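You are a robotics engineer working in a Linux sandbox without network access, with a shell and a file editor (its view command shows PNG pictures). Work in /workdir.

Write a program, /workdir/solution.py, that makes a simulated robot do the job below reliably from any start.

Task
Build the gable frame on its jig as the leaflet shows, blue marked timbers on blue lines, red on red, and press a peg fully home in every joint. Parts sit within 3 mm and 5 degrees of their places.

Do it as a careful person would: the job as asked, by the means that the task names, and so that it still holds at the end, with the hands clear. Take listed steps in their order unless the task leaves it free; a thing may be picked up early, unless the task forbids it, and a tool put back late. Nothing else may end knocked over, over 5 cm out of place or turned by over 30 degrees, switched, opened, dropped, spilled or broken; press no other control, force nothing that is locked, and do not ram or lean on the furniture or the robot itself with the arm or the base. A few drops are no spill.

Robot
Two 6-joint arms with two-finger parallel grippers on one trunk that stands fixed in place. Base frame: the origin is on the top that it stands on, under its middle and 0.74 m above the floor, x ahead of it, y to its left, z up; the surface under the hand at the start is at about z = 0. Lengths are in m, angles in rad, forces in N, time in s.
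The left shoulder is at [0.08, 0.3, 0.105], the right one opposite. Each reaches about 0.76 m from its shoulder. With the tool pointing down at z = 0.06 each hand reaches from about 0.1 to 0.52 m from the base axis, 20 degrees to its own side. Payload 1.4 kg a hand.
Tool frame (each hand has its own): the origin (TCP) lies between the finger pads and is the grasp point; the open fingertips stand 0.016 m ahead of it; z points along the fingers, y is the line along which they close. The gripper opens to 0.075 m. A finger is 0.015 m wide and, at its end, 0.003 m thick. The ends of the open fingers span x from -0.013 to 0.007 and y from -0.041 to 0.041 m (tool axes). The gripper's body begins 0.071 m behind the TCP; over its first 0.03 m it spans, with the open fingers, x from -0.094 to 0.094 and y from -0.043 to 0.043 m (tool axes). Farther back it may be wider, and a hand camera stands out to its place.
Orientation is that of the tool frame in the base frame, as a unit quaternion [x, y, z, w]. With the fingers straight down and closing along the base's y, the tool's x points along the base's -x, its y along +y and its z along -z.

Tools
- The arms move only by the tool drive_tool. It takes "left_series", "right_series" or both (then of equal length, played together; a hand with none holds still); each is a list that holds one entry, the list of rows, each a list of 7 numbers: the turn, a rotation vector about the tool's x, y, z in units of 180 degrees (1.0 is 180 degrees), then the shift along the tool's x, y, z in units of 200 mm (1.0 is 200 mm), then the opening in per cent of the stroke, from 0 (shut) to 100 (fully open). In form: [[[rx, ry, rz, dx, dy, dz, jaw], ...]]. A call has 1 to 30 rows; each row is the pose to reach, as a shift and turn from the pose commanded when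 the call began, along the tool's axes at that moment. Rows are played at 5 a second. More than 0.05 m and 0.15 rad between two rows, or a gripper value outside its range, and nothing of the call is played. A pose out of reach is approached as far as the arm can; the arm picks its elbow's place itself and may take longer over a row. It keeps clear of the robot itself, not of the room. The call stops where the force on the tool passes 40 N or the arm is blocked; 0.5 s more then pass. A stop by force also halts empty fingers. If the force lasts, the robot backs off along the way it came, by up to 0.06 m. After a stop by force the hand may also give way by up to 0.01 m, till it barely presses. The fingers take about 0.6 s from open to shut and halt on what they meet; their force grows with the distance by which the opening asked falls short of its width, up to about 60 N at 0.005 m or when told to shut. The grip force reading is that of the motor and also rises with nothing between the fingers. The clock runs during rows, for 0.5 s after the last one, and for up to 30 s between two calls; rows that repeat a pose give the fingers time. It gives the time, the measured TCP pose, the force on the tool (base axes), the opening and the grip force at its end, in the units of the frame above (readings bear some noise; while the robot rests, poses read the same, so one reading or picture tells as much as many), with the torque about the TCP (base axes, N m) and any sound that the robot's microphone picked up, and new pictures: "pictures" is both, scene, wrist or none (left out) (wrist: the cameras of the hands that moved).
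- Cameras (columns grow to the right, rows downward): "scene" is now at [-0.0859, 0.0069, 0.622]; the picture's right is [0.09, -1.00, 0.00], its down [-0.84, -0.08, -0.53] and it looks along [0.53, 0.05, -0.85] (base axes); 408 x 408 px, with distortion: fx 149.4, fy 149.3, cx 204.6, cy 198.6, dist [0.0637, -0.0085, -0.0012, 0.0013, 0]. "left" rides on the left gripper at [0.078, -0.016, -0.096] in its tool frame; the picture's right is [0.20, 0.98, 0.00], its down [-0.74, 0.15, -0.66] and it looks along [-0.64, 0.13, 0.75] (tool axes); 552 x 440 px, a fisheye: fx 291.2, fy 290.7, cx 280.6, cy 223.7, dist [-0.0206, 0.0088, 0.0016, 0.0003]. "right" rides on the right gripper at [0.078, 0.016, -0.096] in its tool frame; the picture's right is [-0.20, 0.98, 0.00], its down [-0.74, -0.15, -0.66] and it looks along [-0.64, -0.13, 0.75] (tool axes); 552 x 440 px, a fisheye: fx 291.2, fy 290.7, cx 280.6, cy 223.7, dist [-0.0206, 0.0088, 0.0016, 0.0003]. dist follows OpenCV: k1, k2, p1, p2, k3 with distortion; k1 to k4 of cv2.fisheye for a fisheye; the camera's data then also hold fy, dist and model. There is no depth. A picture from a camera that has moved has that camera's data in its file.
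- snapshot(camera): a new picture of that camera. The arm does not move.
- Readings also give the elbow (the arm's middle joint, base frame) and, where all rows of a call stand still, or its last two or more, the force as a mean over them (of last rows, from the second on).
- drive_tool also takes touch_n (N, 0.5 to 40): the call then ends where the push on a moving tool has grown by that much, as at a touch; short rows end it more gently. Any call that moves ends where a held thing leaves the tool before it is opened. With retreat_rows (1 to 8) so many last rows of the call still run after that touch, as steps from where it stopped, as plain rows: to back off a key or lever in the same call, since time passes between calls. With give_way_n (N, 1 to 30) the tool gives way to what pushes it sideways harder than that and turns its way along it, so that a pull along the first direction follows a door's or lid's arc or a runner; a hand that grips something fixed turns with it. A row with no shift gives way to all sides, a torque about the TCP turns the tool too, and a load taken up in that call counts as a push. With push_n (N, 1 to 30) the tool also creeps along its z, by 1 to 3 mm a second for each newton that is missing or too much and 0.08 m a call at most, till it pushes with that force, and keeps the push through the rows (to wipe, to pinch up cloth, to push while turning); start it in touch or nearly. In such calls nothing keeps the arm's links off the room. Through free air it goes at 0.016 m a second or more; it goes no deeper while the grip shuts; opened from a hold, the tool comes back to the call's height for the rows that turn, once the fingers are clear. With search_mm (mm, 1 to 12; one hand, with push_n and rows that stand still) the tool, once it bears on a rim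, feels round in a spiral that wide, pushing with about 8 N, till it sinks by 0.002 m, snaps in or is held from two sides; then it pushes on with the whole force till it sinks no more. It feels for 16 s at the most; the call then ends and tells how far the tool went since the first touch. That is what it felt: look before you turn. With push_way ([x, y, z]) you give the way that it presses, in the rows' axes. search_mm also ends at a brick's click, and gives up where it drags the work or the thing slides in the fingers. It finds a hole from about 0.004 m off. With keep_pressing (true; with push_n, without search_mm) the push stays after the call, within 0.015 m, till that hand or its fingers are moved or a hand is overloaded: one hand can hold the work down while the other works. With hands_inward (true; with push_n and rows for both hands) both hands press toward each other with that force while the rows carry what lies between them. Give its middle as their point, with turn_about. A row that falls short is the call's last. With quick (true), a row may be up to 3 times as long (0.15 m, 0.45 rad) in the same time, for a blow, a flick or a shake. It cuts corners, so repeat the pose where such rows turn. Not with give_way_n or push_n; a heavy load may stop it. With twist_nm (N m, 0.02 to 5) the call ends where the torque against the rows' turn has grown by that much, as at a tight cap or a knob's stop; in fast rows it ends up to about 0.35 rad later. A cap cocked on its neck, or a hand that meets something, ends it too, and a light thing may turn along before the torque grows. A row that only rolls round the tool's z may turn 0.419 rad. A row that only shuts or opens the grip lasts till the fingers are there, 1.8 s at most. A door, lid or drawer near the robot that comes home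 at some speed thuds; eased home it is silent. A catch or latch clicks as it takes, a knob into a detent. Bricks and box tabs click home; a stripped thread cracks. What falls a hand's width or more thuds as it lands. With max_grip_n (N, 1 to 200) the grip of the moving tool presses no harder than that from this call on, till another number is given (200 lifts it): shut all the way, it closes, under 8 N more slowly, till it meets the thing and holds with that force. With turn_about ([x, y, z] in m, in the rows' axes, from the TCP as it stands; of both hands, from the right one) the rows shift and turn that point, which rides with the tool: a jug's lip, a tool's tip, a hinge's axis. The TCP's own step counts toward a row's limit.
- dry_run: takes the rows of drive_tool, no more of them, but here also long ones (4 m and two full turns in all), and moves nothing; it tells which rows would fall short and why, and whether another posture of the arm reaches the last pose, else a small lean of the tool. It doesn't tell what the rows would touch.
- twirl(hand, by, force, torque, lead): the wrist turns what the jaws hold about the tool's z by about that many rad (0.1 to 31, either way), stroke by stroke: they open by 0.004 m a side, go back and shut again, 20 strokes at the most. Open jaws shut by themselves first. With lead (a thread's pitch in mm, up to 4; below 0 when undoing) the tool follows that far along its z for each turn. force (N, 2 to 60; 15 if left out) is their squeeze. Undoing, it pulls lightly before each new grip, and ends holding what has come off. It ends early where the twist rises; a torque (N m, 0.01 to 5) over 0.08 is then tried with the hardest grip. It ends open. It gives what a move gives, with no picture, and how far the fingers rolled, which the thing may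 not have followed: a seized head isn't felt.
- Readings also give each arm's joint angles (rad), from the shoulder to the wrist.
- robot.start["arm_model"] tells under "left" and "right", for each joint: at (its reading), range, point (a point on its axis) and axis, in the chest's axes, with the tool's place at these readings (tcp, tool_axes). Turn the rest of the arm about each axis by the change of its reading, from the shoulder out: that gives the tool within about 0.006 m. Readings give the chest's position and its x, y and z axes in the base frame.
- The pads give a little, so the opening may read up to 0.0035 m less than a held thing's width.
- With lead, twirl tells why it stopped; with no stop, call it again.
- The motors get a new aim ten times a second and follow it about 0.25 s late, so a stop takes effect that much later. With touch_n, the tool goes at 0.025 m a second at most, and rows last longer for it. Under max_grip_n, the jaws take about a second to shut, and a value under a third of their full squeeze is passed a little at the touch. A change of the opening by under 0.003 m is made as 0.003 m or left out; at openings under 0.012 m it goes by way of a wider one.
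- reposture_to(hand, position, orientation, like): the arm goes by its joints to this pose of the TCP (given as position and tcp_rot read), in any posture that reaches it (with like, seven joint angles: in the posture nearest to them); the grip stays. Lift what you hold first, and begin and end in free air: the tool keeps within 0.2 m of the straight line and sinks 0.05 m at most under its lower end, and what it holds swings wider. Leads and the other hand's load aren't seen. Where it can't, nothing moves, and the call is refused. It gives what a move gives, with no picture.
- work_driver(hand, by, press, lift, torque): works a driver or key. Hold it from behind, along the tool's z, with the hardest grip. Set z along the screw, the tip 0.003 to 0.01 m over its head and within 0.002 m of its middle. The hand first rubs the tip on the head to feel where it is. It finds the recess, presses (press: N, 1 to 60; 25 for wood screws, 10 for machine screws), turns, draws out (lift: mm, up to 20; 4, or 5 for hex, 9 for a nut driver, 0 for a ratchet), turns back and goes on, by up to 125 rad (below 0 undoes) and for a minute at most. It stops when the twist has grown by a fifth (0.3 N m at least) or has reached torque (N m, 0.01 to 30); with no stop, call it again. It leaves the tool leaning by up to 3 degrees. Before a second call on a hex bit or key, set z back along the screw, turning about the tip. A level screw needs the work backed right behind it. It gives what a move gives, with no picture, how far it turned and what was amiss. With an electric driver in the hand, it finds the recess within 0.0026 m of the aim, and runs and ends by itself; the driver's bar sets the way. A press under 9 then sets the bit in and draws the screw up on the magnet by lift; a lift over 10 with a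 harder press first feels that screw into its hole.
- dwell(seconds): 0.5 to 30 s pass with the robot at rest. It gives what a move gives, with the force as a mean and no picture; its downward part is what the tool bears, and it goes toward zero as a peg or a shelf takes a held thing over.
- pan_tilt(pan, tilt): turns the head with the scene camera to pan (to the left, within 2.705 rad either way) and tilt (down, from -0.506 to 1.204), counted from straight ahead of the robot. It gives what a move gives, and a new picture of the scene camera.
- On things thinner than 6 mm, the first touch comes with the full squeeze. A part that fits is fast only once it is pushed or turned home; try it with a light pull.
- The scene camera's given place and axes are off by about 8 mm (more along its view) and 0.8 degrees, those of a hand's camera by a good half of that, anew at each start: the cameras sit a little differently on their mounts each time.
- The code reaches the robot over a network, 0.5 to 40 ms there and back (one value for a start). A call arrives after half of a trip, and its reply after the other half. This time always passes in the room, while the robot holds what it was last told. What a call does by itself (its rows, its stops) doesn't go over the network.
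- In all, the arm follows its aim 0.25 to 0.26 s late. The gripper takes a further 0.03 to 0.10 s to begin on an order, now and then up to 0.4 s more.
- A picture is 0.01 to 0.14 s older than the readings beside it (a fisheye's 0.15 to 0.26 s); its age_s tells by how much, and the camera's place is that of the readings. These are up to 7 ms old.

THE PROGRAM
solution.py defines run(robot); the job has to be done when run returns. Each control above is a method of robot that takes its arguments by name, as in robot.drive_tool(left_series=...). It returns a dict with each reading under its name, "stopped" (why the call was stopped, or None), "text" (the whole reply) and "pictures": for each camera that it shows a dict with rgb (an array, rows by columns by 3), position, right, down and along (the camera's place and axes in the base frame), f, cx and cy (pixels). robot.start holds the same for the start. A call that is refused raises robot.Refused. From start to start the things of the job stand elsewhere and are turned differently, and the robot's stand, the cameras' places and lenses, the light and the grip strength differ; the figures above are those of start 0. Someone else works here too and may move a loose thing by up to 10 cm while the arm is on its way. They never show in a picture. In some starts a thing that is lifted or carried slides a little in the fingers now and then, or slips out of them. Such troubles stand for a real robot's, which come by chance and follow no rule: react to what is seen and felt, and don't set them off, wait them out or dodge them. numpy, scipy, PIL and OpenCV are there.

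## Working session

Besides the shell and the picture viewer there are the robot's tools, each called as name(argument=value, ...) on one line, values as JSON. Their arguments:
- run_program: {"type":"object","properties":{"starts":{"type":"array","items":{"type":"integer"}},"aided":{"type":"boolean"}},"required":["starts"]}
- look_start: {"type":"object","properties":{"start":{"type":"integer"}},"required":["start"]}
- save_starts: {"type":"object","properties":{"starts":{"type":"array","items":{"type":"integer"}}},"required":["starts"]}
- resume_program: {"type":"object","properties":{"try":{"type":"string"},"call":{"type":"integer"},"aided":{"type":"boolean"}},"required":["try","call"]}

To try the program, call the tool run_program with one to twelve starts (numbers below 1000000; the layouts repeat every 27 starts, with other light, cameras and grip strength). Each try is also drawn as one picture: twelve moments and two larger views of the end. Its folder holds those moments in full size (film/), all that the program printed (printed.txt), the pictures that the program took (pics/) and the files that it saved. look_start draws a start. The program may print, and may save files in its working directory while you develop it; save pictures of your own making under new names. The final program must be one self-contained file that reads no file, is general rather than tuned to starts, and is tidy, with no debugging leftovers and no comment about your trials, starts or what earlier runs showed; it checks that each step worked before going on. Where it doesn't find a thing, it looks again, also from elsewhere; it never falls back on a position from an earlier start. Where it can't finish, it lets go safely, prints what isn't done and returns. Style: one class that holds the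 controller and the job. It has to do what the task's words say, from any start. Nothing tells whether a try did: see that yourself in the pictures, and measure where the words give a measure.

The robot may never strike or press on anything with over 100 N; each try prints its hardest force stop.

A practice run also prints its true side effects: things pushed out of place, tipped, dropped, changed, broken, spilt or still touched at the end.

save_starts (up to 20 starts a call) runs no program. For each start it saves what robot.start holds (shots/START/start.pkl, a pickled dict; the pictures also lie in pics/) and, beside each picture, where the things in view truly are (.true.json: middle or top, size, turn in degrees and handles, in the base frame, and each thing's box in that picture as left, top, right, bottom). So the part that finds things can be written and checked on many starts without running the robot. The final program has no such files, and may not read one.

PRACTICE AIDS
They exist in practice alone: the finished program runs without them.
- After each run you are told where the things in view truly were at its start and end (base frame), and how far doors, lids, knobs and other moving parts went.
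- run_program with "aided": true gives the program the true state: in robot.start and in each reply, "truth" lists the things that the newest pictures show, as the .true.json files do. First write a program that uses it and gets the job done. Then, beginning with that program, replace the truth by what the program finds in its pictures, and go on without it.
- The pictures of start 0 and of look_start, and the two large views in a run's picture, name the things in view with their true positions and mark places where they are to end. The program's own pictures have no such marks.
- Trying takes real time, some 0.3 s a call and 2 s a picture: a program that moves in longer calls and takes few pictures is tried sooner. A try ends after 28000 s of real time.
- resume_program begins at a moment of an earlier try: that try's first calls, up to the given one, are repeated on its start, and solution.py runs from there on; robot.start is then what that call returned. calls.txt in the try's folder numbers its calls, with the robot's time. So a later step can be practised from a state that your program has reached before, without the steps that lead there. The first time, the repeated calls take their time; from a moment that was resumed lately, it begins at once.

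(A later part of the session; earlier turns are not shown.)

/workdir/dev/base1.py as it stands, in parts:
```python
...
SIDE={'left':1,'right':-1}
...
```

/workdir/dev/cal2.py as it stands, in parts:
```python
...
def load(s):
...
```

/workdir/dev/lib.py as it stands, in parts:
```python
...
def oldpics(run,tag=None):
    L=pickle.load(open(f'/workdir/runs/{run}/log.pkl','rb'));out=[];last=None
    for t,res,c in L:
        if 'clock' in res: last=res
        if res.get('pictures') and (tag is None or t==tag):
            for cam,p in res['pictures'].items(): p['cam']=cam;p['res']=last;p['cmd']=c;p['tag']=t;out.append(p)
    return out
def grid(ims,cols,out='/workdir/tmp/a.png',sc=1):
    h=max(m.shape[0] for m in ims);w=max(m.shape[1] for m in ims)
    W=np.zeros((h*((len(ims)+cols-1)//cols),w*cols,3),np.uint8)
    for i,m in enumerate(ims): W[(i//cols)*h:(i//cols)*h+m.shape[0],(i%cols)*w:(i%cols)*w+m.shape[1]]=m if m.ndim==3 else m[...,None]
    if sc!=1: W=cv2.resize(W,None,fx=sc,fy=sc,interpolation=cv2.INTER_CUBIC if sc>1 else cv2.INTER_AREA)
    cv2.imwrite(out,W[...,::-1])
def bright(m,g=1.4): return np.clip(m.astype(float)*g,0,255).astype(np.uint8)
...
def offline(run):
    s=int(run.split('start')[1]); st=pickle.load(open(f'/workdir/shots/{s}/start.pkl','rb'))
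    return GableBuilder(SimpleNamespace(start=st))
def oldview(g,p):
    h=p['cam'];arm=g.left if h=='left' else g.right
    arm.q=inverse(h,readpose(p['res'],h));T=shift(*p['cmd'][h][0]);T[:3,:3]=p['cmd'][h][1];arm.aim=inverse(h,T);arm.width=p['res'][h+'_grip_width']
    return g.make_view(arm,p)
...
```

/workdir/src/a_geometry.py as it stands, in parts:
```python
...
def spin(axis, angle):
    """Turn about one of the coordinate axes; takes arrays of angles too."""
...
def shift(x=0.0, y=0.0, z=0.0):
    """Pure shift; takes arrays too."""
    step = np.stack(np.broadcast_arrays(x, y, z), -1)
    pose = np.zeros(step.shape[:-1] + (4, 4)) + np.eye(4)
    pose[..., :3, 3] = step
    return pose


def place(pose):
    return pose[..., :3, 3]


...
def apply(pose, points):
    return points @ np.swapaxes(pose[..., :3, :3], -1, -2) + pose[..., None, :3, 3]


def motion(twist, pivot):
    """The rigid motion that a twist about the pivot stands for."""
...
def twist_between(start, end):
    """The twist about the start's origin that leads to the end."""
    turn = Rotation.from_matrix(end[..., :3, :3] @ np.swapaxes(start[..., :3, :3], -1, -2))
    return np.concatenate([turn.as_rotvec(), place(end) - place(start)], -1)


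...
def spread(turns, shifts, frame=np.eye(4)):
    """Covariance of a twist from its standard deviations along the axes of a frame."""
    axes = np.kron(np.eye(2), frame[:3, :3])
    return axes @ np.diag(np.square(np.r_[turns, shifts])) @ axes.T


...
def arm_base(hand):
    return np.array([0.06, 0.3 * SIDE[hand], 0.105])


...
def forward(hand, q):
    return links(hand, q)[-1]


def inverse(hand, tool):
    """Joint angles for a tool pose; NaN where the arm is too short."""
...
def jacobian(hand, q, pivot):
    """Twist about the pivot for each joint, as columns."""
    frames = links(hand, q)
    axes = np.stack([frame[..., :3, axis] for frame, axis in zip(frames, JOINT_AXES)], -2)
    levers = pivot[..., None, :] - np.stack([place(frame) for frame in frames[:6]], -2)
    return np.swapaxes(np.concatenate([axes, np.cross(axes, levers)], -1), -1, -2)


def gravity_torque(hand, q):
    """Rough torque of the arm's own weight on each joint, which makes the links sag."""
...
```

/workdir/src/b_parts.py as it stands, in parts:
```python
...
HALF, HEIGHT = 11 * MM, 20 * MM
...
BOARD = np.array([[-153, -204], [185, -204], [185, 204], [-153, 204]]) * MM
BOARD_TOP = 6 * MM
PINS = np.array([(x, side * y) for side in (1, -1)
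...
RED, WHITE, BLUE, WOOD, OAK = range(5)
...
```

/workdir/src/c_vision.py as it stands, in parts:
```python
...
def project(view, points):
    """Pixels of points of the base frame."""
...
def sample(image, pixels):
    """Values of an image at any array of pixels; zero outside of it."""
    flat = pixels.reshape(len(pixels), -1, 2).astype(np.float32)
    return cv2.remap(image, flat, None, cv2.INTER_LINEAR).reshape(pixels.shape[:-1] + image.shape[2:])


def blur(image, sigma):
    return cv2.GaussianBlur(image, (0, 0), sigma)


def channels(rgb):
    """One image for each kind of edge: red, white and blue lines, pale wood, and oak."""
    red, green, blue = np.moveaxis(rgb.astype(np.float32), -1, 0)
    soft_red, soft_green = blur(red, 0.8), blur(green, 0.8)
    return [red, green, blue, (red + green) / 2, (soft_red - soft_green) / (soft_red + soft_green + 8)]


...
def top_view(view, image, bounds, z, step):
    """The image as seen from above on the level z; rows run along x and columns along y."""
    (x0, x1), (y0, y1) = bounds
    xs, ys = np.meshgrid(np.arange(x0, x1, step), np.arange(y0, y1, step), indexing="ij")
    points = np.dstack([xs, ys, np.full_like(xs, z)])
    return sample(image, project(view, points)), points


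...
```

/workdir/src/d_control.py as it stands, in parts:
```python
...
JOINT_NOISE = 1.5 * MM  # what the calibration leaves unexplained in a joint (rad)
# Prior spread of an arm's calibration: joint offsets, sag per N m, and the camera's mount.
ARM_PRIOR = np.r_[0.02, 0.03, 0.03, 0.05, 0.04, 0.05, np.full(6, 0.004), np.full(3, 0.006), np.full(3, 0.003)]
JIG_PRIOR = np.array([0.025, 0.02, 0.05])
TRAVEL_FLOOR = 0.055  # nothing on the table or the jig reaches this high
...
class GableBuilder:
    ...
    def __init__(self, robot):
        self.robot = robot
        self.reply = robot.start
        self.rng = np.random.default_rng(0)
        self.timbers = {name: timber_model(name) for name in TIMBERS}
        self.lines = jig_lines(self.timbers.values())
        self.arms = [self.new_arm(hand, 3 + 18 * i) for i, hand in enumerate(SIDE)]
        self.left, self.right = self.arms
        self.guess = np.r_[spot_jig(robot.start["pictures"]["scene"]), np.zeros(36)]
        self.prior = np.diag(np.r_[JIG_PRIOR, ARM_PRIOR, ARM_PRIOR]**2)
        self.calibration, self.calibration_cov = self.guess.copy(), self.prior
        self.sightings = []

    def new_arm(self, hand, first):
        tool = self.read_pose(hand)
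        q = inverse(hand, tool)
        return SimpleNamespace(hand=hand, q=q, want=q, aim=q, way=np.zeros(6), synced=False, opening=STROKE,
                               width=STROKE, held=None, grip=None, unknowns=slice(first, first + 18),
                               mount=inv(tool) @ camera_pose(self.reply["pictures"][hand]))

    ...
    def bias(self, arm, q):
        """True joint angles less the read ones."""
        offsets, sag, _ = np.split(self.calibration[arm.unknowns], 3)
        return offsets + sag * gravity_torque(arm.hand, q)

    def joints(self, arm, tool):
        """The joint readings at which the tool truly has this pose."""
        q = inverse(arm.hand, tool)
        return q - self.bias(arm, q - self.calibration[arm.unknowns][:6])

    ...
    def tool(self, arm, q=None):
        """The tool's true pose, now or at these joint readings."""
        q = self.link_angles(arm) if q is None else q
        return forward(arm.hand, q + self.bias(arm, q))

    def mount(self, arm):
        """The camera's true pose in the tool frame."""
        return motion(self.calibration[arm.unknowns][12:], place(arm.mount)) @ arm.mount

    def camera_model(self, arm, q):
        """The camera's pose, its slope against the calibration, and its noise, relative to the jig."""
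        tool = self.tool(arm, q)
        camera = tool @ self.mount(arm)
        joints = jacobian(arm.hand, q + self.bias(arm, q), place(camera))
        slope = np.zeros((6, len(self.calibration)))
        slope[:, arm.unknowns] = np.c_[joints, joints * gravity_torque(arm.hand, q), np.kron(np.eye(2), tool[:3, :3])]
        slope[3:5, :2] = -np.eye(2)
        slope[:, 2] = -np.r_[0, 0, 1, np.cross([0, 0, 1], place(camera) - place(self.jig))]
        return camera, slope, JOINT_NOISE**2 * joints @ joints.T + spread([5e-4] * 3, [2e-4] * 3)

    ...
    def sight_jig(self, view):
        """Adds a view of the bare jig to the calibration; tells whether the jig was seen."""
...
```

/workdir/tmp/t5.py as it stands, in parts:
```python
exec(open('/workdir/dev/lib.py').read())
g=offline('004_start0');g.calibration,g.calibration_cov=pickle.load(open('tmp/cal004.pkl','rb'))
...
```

View /workdir/tmp/a.png

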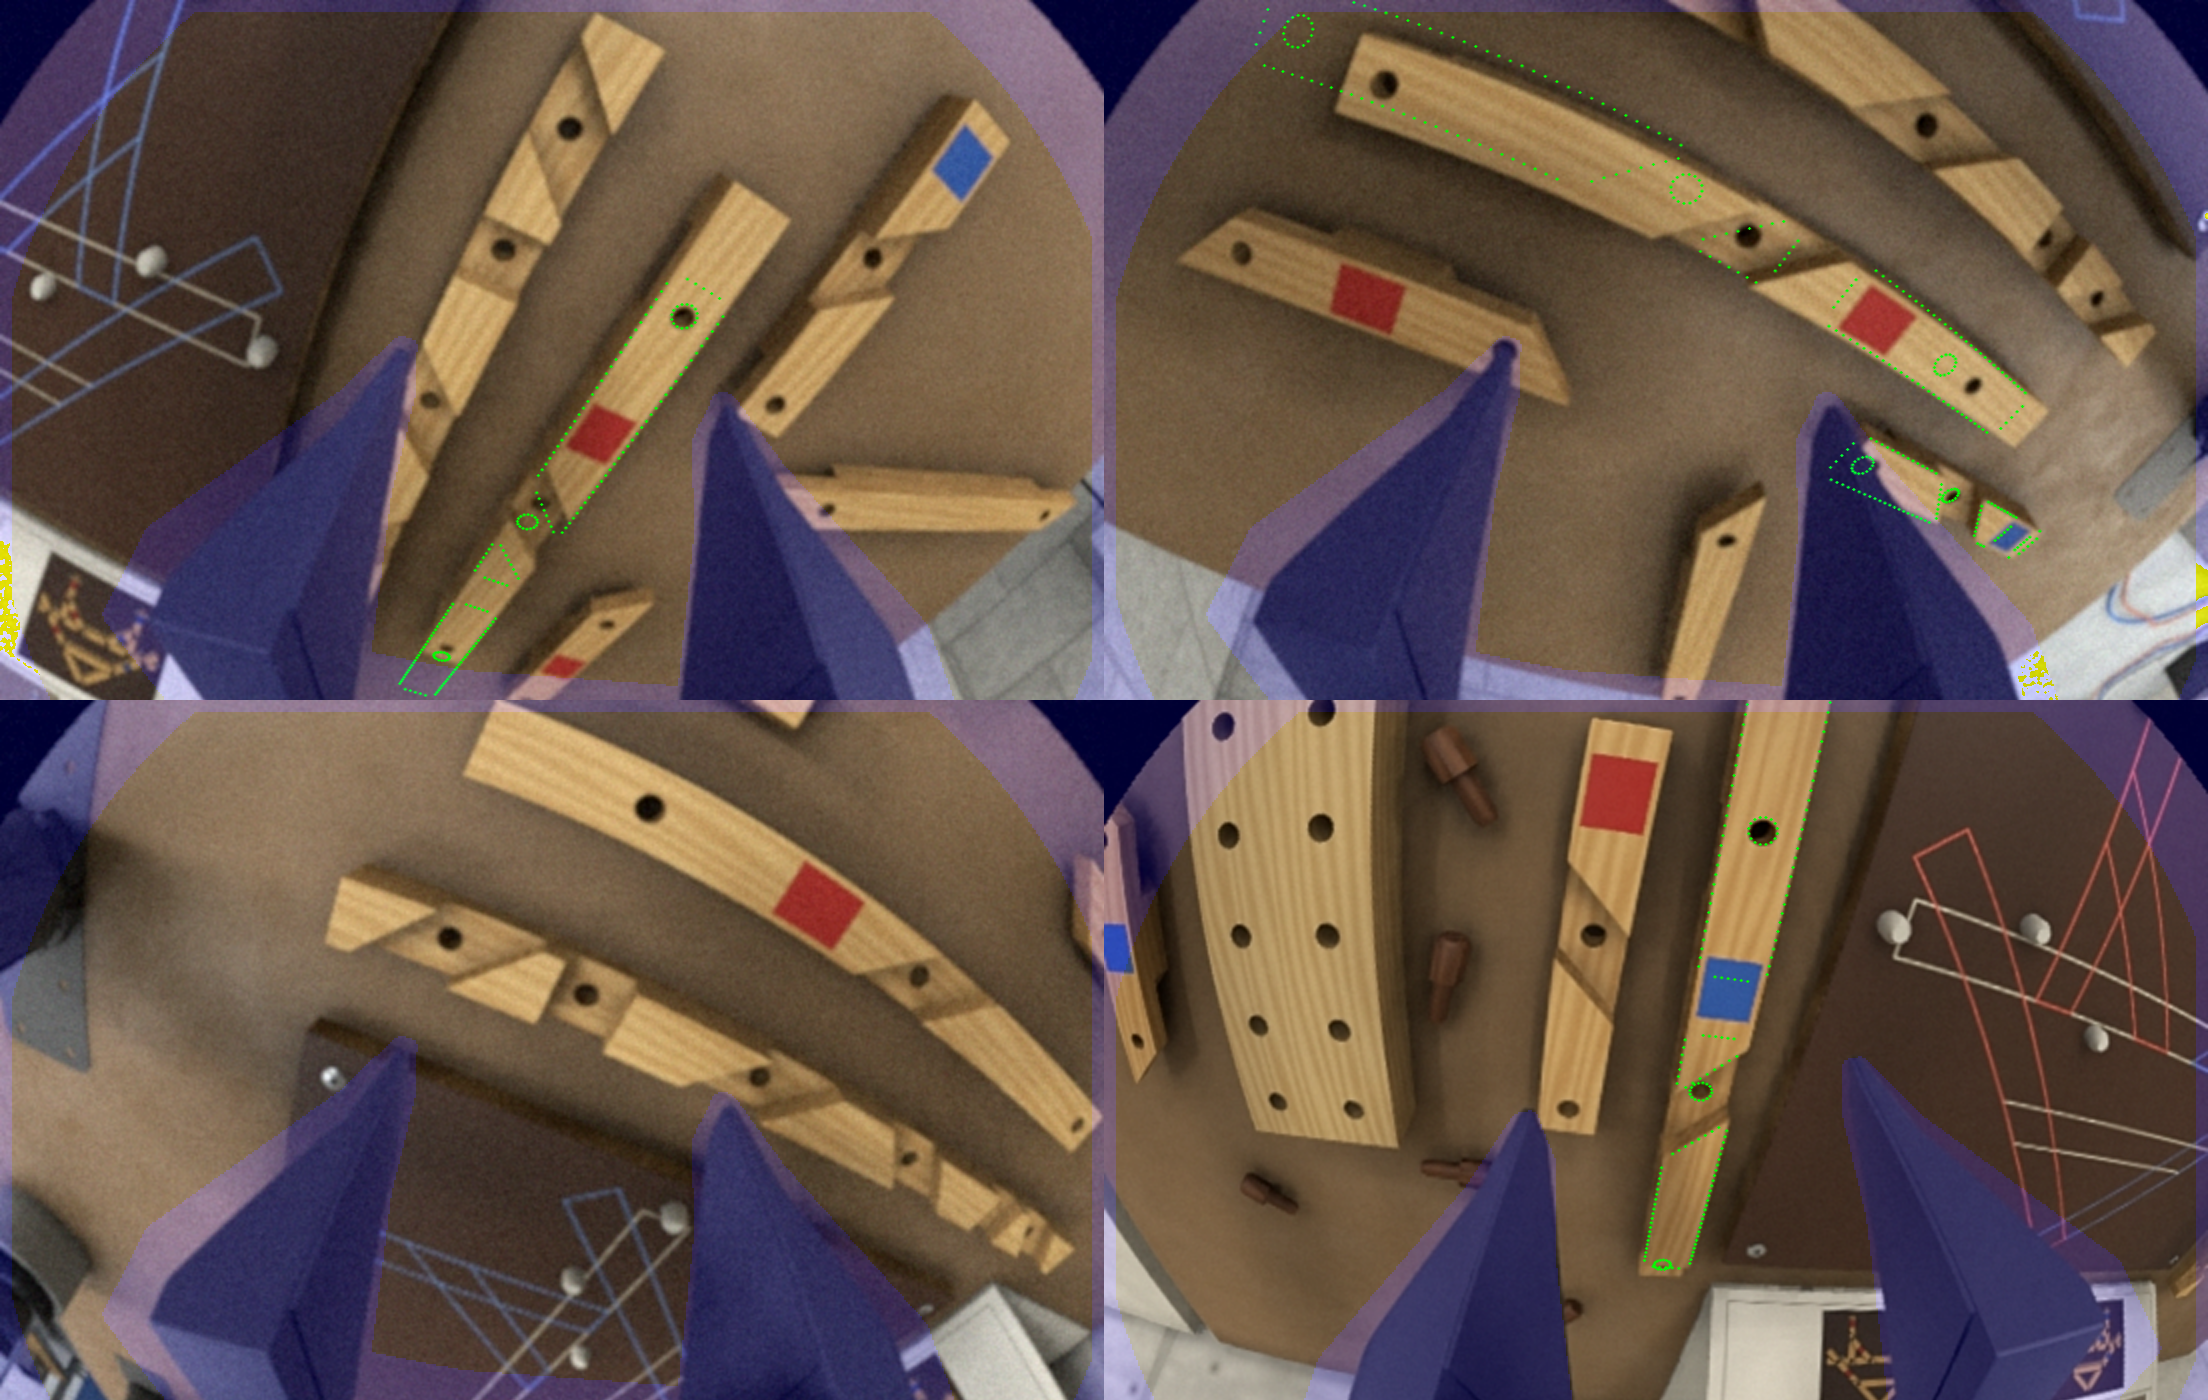

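```bash
cd /workdir && cat > tmp/t6.py <<'EOF'
exec(open('/workdir/dev/lib.py').read())
for run in ['005_start0','005_start1','005_start2','005_start3']:
    g=offline(run);P=oldpics(run,'jig')
    for p in P: g.sight_jig(oldview(g,p))
    print(run,len(g.sightings),g.calibration[:3])
    pickle.dump(([(a.hand,q,T,c,a.mount) for a,q,T,c in g.sightings],g.calibration),open(f'tmp/sight{run[-1]}.pkl','wb'));del P
EOF
python3 tmp/t6.py
cat > tmp/t7.py <<'EOF'
exec(open('/workdir/dev/lib.py').read())
def chain(h,q,E):
    steps = (shift(*arm_base(h)), shift(SHOULDER), shift(z=UPPER_ARM), shift(FOREARM, 0, ELBOW_RISE), shift(WRIST), spin(Y, np.pi / 2))
    T=np.eye(4)
    for i,s in enumerate(steps):
        T=T@s@motion(E[i],np.zeros(3))@spin(JOINT_AXES[i],q[:,i]-(np.pi/2 if i==2 else 0))
    return T@FLANGE
def fit(s,mode):
    S,c=pickle.load(open(f'tmp/sight{s}.pkl','rb'))
    D={h:(np.array([d[1] for d in S if d[0]==h]),np.array([d[2] for d in S if d[0]==h]),np.array([d[3] for d in S if d[0]==h]),[d[4] for d in S if d[0]==h][0]) for h in SIDE}
    G={h:gravity_torque(h,D[h][0]) for h in SIDE}
    W={}
    for h in SIDE:
        q=D[h][0];J=jacobian(h,q,place(forward(h,q)@D[h][3]));W[h]=np.linalg.cholesky(inv(D[h][2]+JOINT_NOISE**2*J@J.swapaxes(1,2)+spread([5e-4]*3,[2e-4]*3))).swapaxes(1,2)
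    E=np.full((6,6),1e-7)
    if 'b' in mode: E[0,:3]=.02
    if 't' in mode: E[0,3:]=.01
    if 'l' in mode: E[1:,3:]=.003
    if 'r' in mode: E[1:,:3]=.01
    pr=np.r_[.05,.05,.02 if 'z' in mode else 1e-7,.05 if 'y' not in mode else 1e-7,np.tile(np.r_[ARM_PRIOR,E.ravel(),np.full(6,.03 if 'g' in mode else 1e-7)],2)]
    def res(u):
        x=u*pr;jig=shift(c[0]+x[0],c[1]+x[1],BOARD_TOP+x[2])@spin(Z,x[3]);r=[]
        for h,y in zip(SIDE,np.split(x[4:],2)):
            q,T,_,m=D[h];C=chain(h,q+y[:6]+y[6:12]*G[h]+y[54:]*(q-[0,.6,1.3,1,0,0]),y[18:54].reshape(6,6))@motion(y[12:18],place(m))@m
            r.append((W[h]@twist_between(C,jig@T)[...,None]).ravel())
        return np.r_[np.concatenate(r),u]
    u=np.zeros(len(pr));act=np.where(pr>1e-6)[0]
    for it in range(4):
        r=res(u);J=np.array([(res(u+np.eye(len(u))[k]*1e-4)-r)/1e-4 for k in act]).T;u[act]-=np.linalg.lstsq(J,r)[0]
    x=u*pr;r=res(u);ev=r@r+np.linalg.slogdet(J.T@J)[1]
    print(s,mode.ljust(6),'chi',round(r@r),'evid',round(ev),'jig',(np.r_[c[:2],BOARD_TOP,0]+x[:4])*1000)
    return x
for s in range(4):
    for mode in ['','z','zb','zt','zl','zr','zg','zbt','zbtlr']:
        x=fit(s,mode)
        if mode in('zb','zt','zg'): 
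            y=x[4:].reshape(2,-1)*1000;print('      ',(y[:,18:24] if mode!='zg' else y[:,54:]).round(0).ravel(),'off',y[:,:6].round(0).ravel())
EOF
python3 tmp/t7.py
```

```text
005_start0 56 [0.359 0.091 0.036]
005_start1 54 [ 0.352  0.076 -0.003]
005_start2 56 [0.263 0.087 0.031]
005_start3 56 [0.315 0.078 0.002]
0        chi 415 evid 615 jig [358.804  90.74    6.     35.787]
0 z      chi 350 evid 556 jig [358.125  90.189  13.299  34.29 ]
0 zb     chi 171 evid 398 jig [356.228  89.049  15.116  32.422]
       [  8. -11.  18.   0.   0.   0.  -3. -17.  10.   0.   0.   0.] off [ 18.  -7.  -2.  69. -12. -13.  10.   1.   1.   5.  36. -59.]
0 zt     chi 323 evid 541 jig [360.229  83.157  13.896  10.662]
       [ 0.  0.  0.  7. -1. -4.  0.  0.  0. -7.  1.  2.] off [ 13. -12. -21.  78.  -0. -11.  -1.  -3.  -6.  -3.  22. -63.]
0 zl     chi 292 evid 538 jig [357.71   90.498  14.248  34.79 ]
0 zr     chi 280 evid 530 jig [357.817  90.154  13.986  33.933]
0 zg     chi 344 evid 608 jig [358.249  90.412  13.485  34.625]
       [-2. -5. -2.  2. -1. -0. -1. -4.  3. -0.  3.  0.] off [ 34. -14. -21.  65.  -0. -13.  26.  -4. -15.   4.  21. -61.]
0 zbt    chi 163 evid 401 jig [357.997  84.085  13.743  13.824]
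0 zbtlr  chi 153 evid 463 jig [358.255  84.773  14.136  15.597]
1        chi 415 evid 612 jig [352.359  76.208   6.     -3.326]
1 z      chi 333 evid 536 jig [351.629  75.792  14.712  -4.788]
1 zb     chi 175 evid 398 jig [349.749  74.943  16.583  -7.357]
       [  0. -12.  -6.   0.   0.   0.  -9. -17.  -4.   0.   0.   0.] off [ -6.  -4. -11.  71. -17.   1.  -4.   2.  10.  85. -10. -39.]
1 zt     chi 303 evid 518 jig [350.968  76.421  16.141   1.488]
       [ 0.  0.  0. -2. -2.  0.  0.  0.  0.  2.  2. -3.] off [ -3. -13. -19.  70.  -9.   3.   0.  -6.  -5.  90. -29. -44.]
1 zl     chi 280 evid 522 jig [351.344  75.175  16.402  -6.334]
1 zr     chi 271 evid 516 jig [351.496  75.678  15.393  -5.674]
1 zg     chi 330 evid 590 jig [351.714  75.78   14.8    -4.757]
       [-0.  2.  1.  1.  2.  0. -2. -8.  1.  1. -3.  1.] off [-11.  -8. -24.  68.  -9.   1.  -0.  -2. -10.  82. -30. -40.]
1 zbt    chi 173 evid 407 jig [349.315  76.354  15.812  -1.325]
1 zbtlr  chi 151 evid 454 jig [349.795  76.235  16.334  -1.559]
2        chi 255 evid 452 jig [262.725  86.57    6.     31.357]
2 z      chi 212 evid 416 jig [262.146  86.336  12.32   30.573]
2 zb     chi 143 evid 366 jig [261.328  85.948  13.066  30.093]
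       [  0. -11.  12.   0.   0.   0.  -4.  -5.  18.   0.   0.   0.] off [ 12.  -6.   9.  42.   8.  23.  18.  -5. -12.  -9. -13.  -6.]
2 zt     chi 183 evid 397 jig [263.874  81.713  13.51   10.101]
       [ 0.  0.  0.  6. -2. -3.  0.  0.  0. -6.  2.  1.] off [  4. -18.  -4.  52.  15.  25.  13.  -9.  -6. -13. -19. -11.]
2 zl     chi 178 evid 421 jig [262.145  86.769  14.263  32.034]
2 zr     chi 191 evid 437 jig [262.065  86.346  12.863  31.156]
2 zg     chi 201 evid 461 jig [262.388  86.63   12.984  31.25 ]
       [-1.  3. -1.  4.  3. -0. -4.  1.  6.  2. -2.  1.] off [ 22. -10.  -3.  40.  15.  23.  41.  -1. -21.  -6. -20.  -7.]
2 zbt    chi 128 evid 362 jig [263.058  82.06   13.363  11.903]
2 zbtlr  chi 116 evid 421 jig [263.16   82.064  14.151  13.189]
3        chi 328 evid 527 jig [315.106  78.151   6.      2.063]
3 z      chi 272 evid 477 jig [314.46   77.816  12.927   0.909]
3 zb     chi 181 evid 406 jig [313.645  77.546  13.62    2.784]
       [  3. -13.   5.   0.   0.   0.  -5.   2.   1.   0.   0.   0.] off [  5.  -1.  -3.  25. -32. -11.   1.  -4. -12.  28.  -4. -71.]
3 zt     chi 250 evid 467 jig [314.487  77.464  13.75    0.955]
       [ 0.  0.  0.  0. -1. -3.  0.  0.  0. -0.  1.  1.] off [  9. -12. -19.  34. -23.  -8.  -1.  -2.  -5.  25.  -6. -73.]
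3 zl     chi 240 evid 485 jig [314.145  78.467  13.472   2.993]
3 zr     chi 248 evid 496 jig [314.409  77.961  13.196   1.68 ]
3 zg     chi 255 evid 518 jig [314.671  78.275  13.525   1.807]
       [-1. -4. -2.  0.  4. -0. -9. -0.  3. -1. -7.  1.] off [  8. -14. -18.  24. -23.  -9.  10.   4. -17.  31.  -7. -70.]
3 zbt    chi 171 evid 408 jig [314.05   76.777  13.609   0.291]
3 zbtlr  chi 156 evid 464 jig [313.661  76.787  13.267   1.547]
```

```bash
cd /workdir && python3 - <<'EOF'
p='/workdir/src/d_control.py';s=open(p).read()
s=s.replace('''# Prior spread of an arm's calibration: joint offsets, sag per N m, and the camera's mount.
ARM_PRIOR = np.r_[0.02, 0.03, 0.03, 0.05, 0.04, 0.05, np.full(6, 0.004), np.full(3, 0.006), np.full(3, 0.003)]
''','''# Prior spread of an arm's calibration: joint offsets, sag per N m, camera mount, and the arm's stand.
ARM_PRIOR = np.r_[0.02, 0.02, 0.02, 0.05, 0.03, 0.05, np.full(6, 0.003),
                  np.repeat([0.006, 0.003], 3), 0.008, 0.012, 0.005, 0.005, 0.003, 0.002]
''')
s=s.replace("3 + 18 * i","3 + len(ARM_PRIOR) * i").replace("np.zeros(36)]","0 * ARM_PRIOR, 0 * ARM_PRIOR]").replace("slice(first, first + 18)","slice(first, first + len(ARM_PRIOR))")
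s=s.replace("offsets, sag, _ = np.split(self.calibration[arm.unknowns], 3)","offsets, sag, _, _ = np.split(self.calibration[arm.unknowns], 4)")
s=s.replace('''    def joints(self, arm, tool):''','''    def stand(self, arm):
        """How the whole arm stands off its nominal pose."""
        return motion(self.calibration[arm.unknowns][18:], arm_base(arm.hand))

    def joints(self, arm, tool):''')
s=s.replace("q = inverse(arm.hand, tool)\n        return q - self.bias","q = inverse(arm.hand, inv(self.stand(arm)) @ tool)\n        return q - self.bias")
s=s.replace("return forward(arm.hand, q + self.bias(arm, q))","return self.stand(arm) @ forward(arm.hand, q + self.bias(arm, q))")
s=s.replace("[arm.unknowns][12:], place(arm.mount)","[arm.unknowns][12:18], place(arm.mount)")
s=s.replace('''        slope[:, arm.unknowns] = np.c_[joints, joints * gravity_torque(arm.hand, q), np.kron(np.eye(2), tool[:3, :3])]
''','''        stand = np.eye(6)
        stand[3:, :3] = np.cross(np.eye(3), place(camera) - arm_base(arm.hand)).T
        slope[:, arm.unknowns] = np.c_[joints, joints * gravity_torque(arm.hand, q),
                                       np.kron(np.eye(2), tool[:3, :3]), stand]
''')
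open(p,'w').write(s)
EOF
sed -i 's/^BOARD_TOP = 6 \* MM/BOARD_TOP = 13 * MM/' src/b_parts.py
cat > tmp/t8.py <<'EOF'
exec(open('/workdir/dev/lib.py').read())
g=offline('004_start0')
for run in ('004_start0','005_start0'):
    for p in oldpics(run,'jig'): g.sight_jig(oldview(g,p))
print(g.calibration[:3]);print((g.calibration[3:].reshape(2,-1)*1000).round())
pickle.dump((g.calibration,g.calibration_cov),open('tmp/cal004.pkl','wb'))
P=oldpics('004_start0','timL');R=oldpics('004_start0','timR')[:4];ims=[]
V=[oldview(g,p) for p in P+R]
for k in (0,1,2,5,6,7): ims.append(bright(top_view(V[k],V[k].picture['rgb'],((.1,.65),(.25,.65)),HEIGHT,.001)[0]))
grid(ims,6)
EOF
python3 tmp/t8.py
```

```text
[0.358 0.086 0.021]
[[ 22.  -5.   4.  72. -12. -13.   0.   1.   2.   6.   3.  -0.   0.  -5.   0.   0.  -0.   2.   8. -11.   1.   5.   0.  -3.]
 [ 10.   4.   1.  -1.  35. -57.   0.   1.   1.   3.   1.  -0.   2.  -2.   1.   2.  -4.   1.  -3. -16.   1.  -3.  -0.   0.]]
```

View /workdir/tmp/a.png

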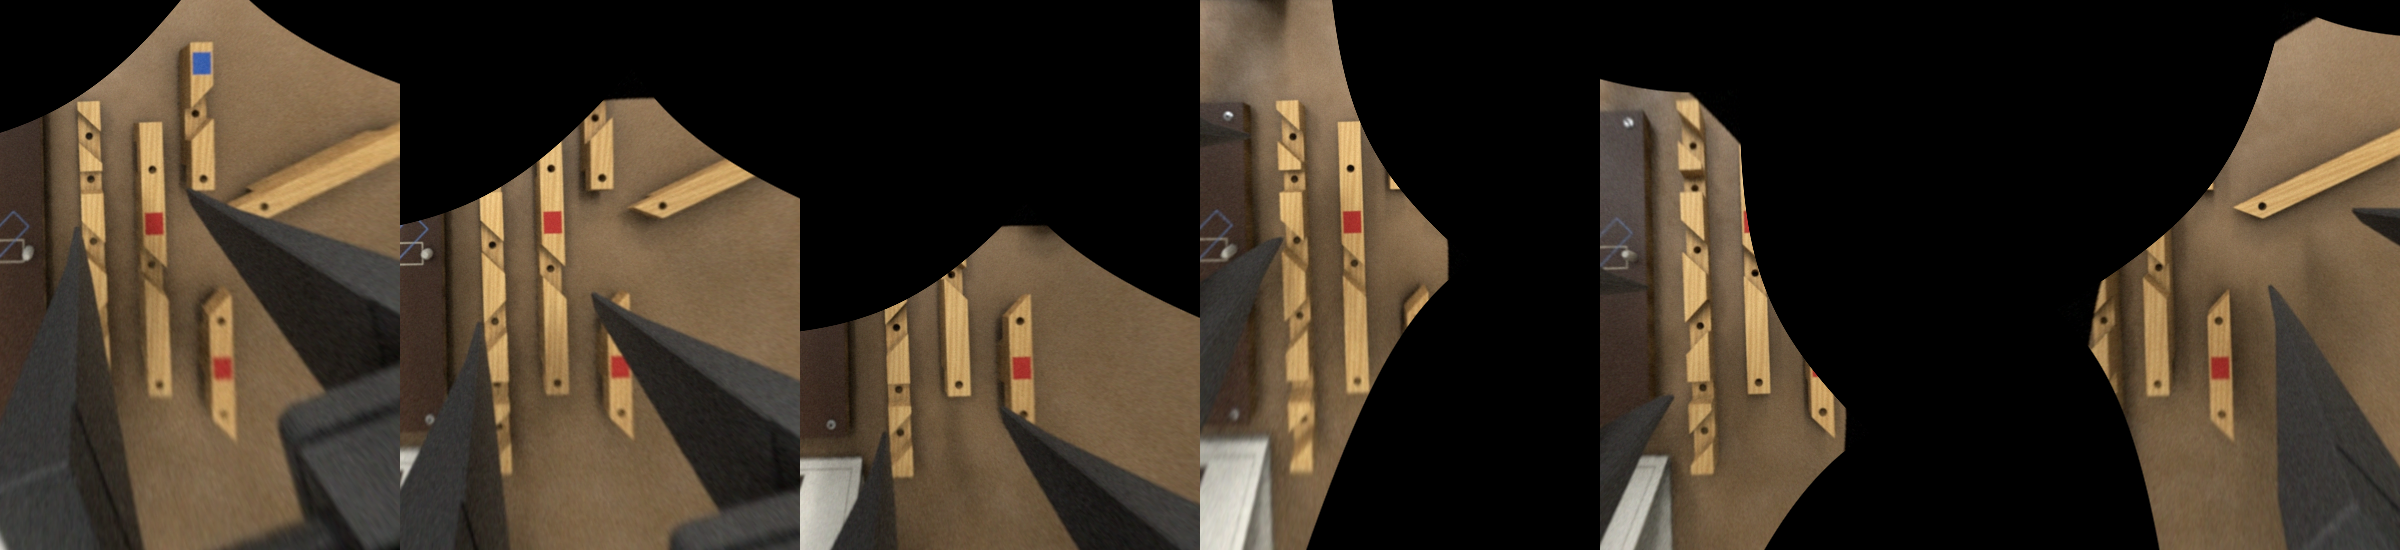

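```bash
cd /workdir && sed -i 's/^BOARD_TOP = 13 \* MM/BOARD_TOP = 12 * MM/' src/b_parts.py && python3 tmp/t8.py && cat > tmp/t9.py <<'EOF'
exec(open('/workdir/dev/lib.py').read())
g=offline('004_start0');g.calibration,g.calibration_cov=pickle.load(open('tmp/cal004.pkl','rb'))
V=[oldview(g,p) for p in oldpics('004_start0','leaf')]
u,w=np.meshgrid(np.arange(.4,-.02,-.002),np.arange(.3,-.3,-.002),indexing='ij')
def plane(X0,lean,yaw): return apply(g.jig@shift(X0,0,-BOARD_TOP)@spin(Z,yaw)@spin(Y,lean),np.stack([0*u,w,u],-1))
def cost(x):
    Pp=plane(*x)[70:190,70:230];A=[];M=[]
    for v in V:
        px=project(v,Pp);a=sample(v.channels[WOOD],px);m=sample(v.free,px)>0;a=np.log(a+5);A.append(blur(a,1.5)-blur(a,6));M.append(m)
    A=np.array(A);M=np.array(M);c=0;n=0
    for i in range(len(V)):
        for j in range(i): m=M[i]&M[j];c+=(A[i]*A[j]*m).sum();n+=m.sum()
    return -c/n
best=min((cost((a,b,0)),a,b) for a in np.arange(.18,.25,.008) for b in np.arange(0,.5,.05));print(best)
from scipy.optimize import minimize
o=minimize(cost,[*best[1:],0.01],method='Nelder-Mead',options=dict(xatol=1e-3,fatol=1e-4));print(o.x,o.fun)
grid([sample(v.picture['rgb'],project(v,plane(*o.x))) for v in V],3)
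EOF
python3 tmp/t9.py
```

```text
[0.358 0.086 0.021]
[[ 22.  -5.   4.  71. -12. -13.   0.   1.   2.   6.   3.  -0.   0.  -5.   0.   0.  -0.   2.   8. -11.   1.   5.   1.  -4.]
 [ 10.   4.   1.  -2.  35. -57.   0.   1.   1.   3.   1.  -0.   2.  -2.   1.   2.  -4.   2.  -3. -16.   1.  -3.  -0.  -1.]]
(np.float64(-0.02620509788422263), np.float64(0.22000000000000003), np.float64(0.45))
[0.218 0.474 0.01 ] -0.02695522787946537
```

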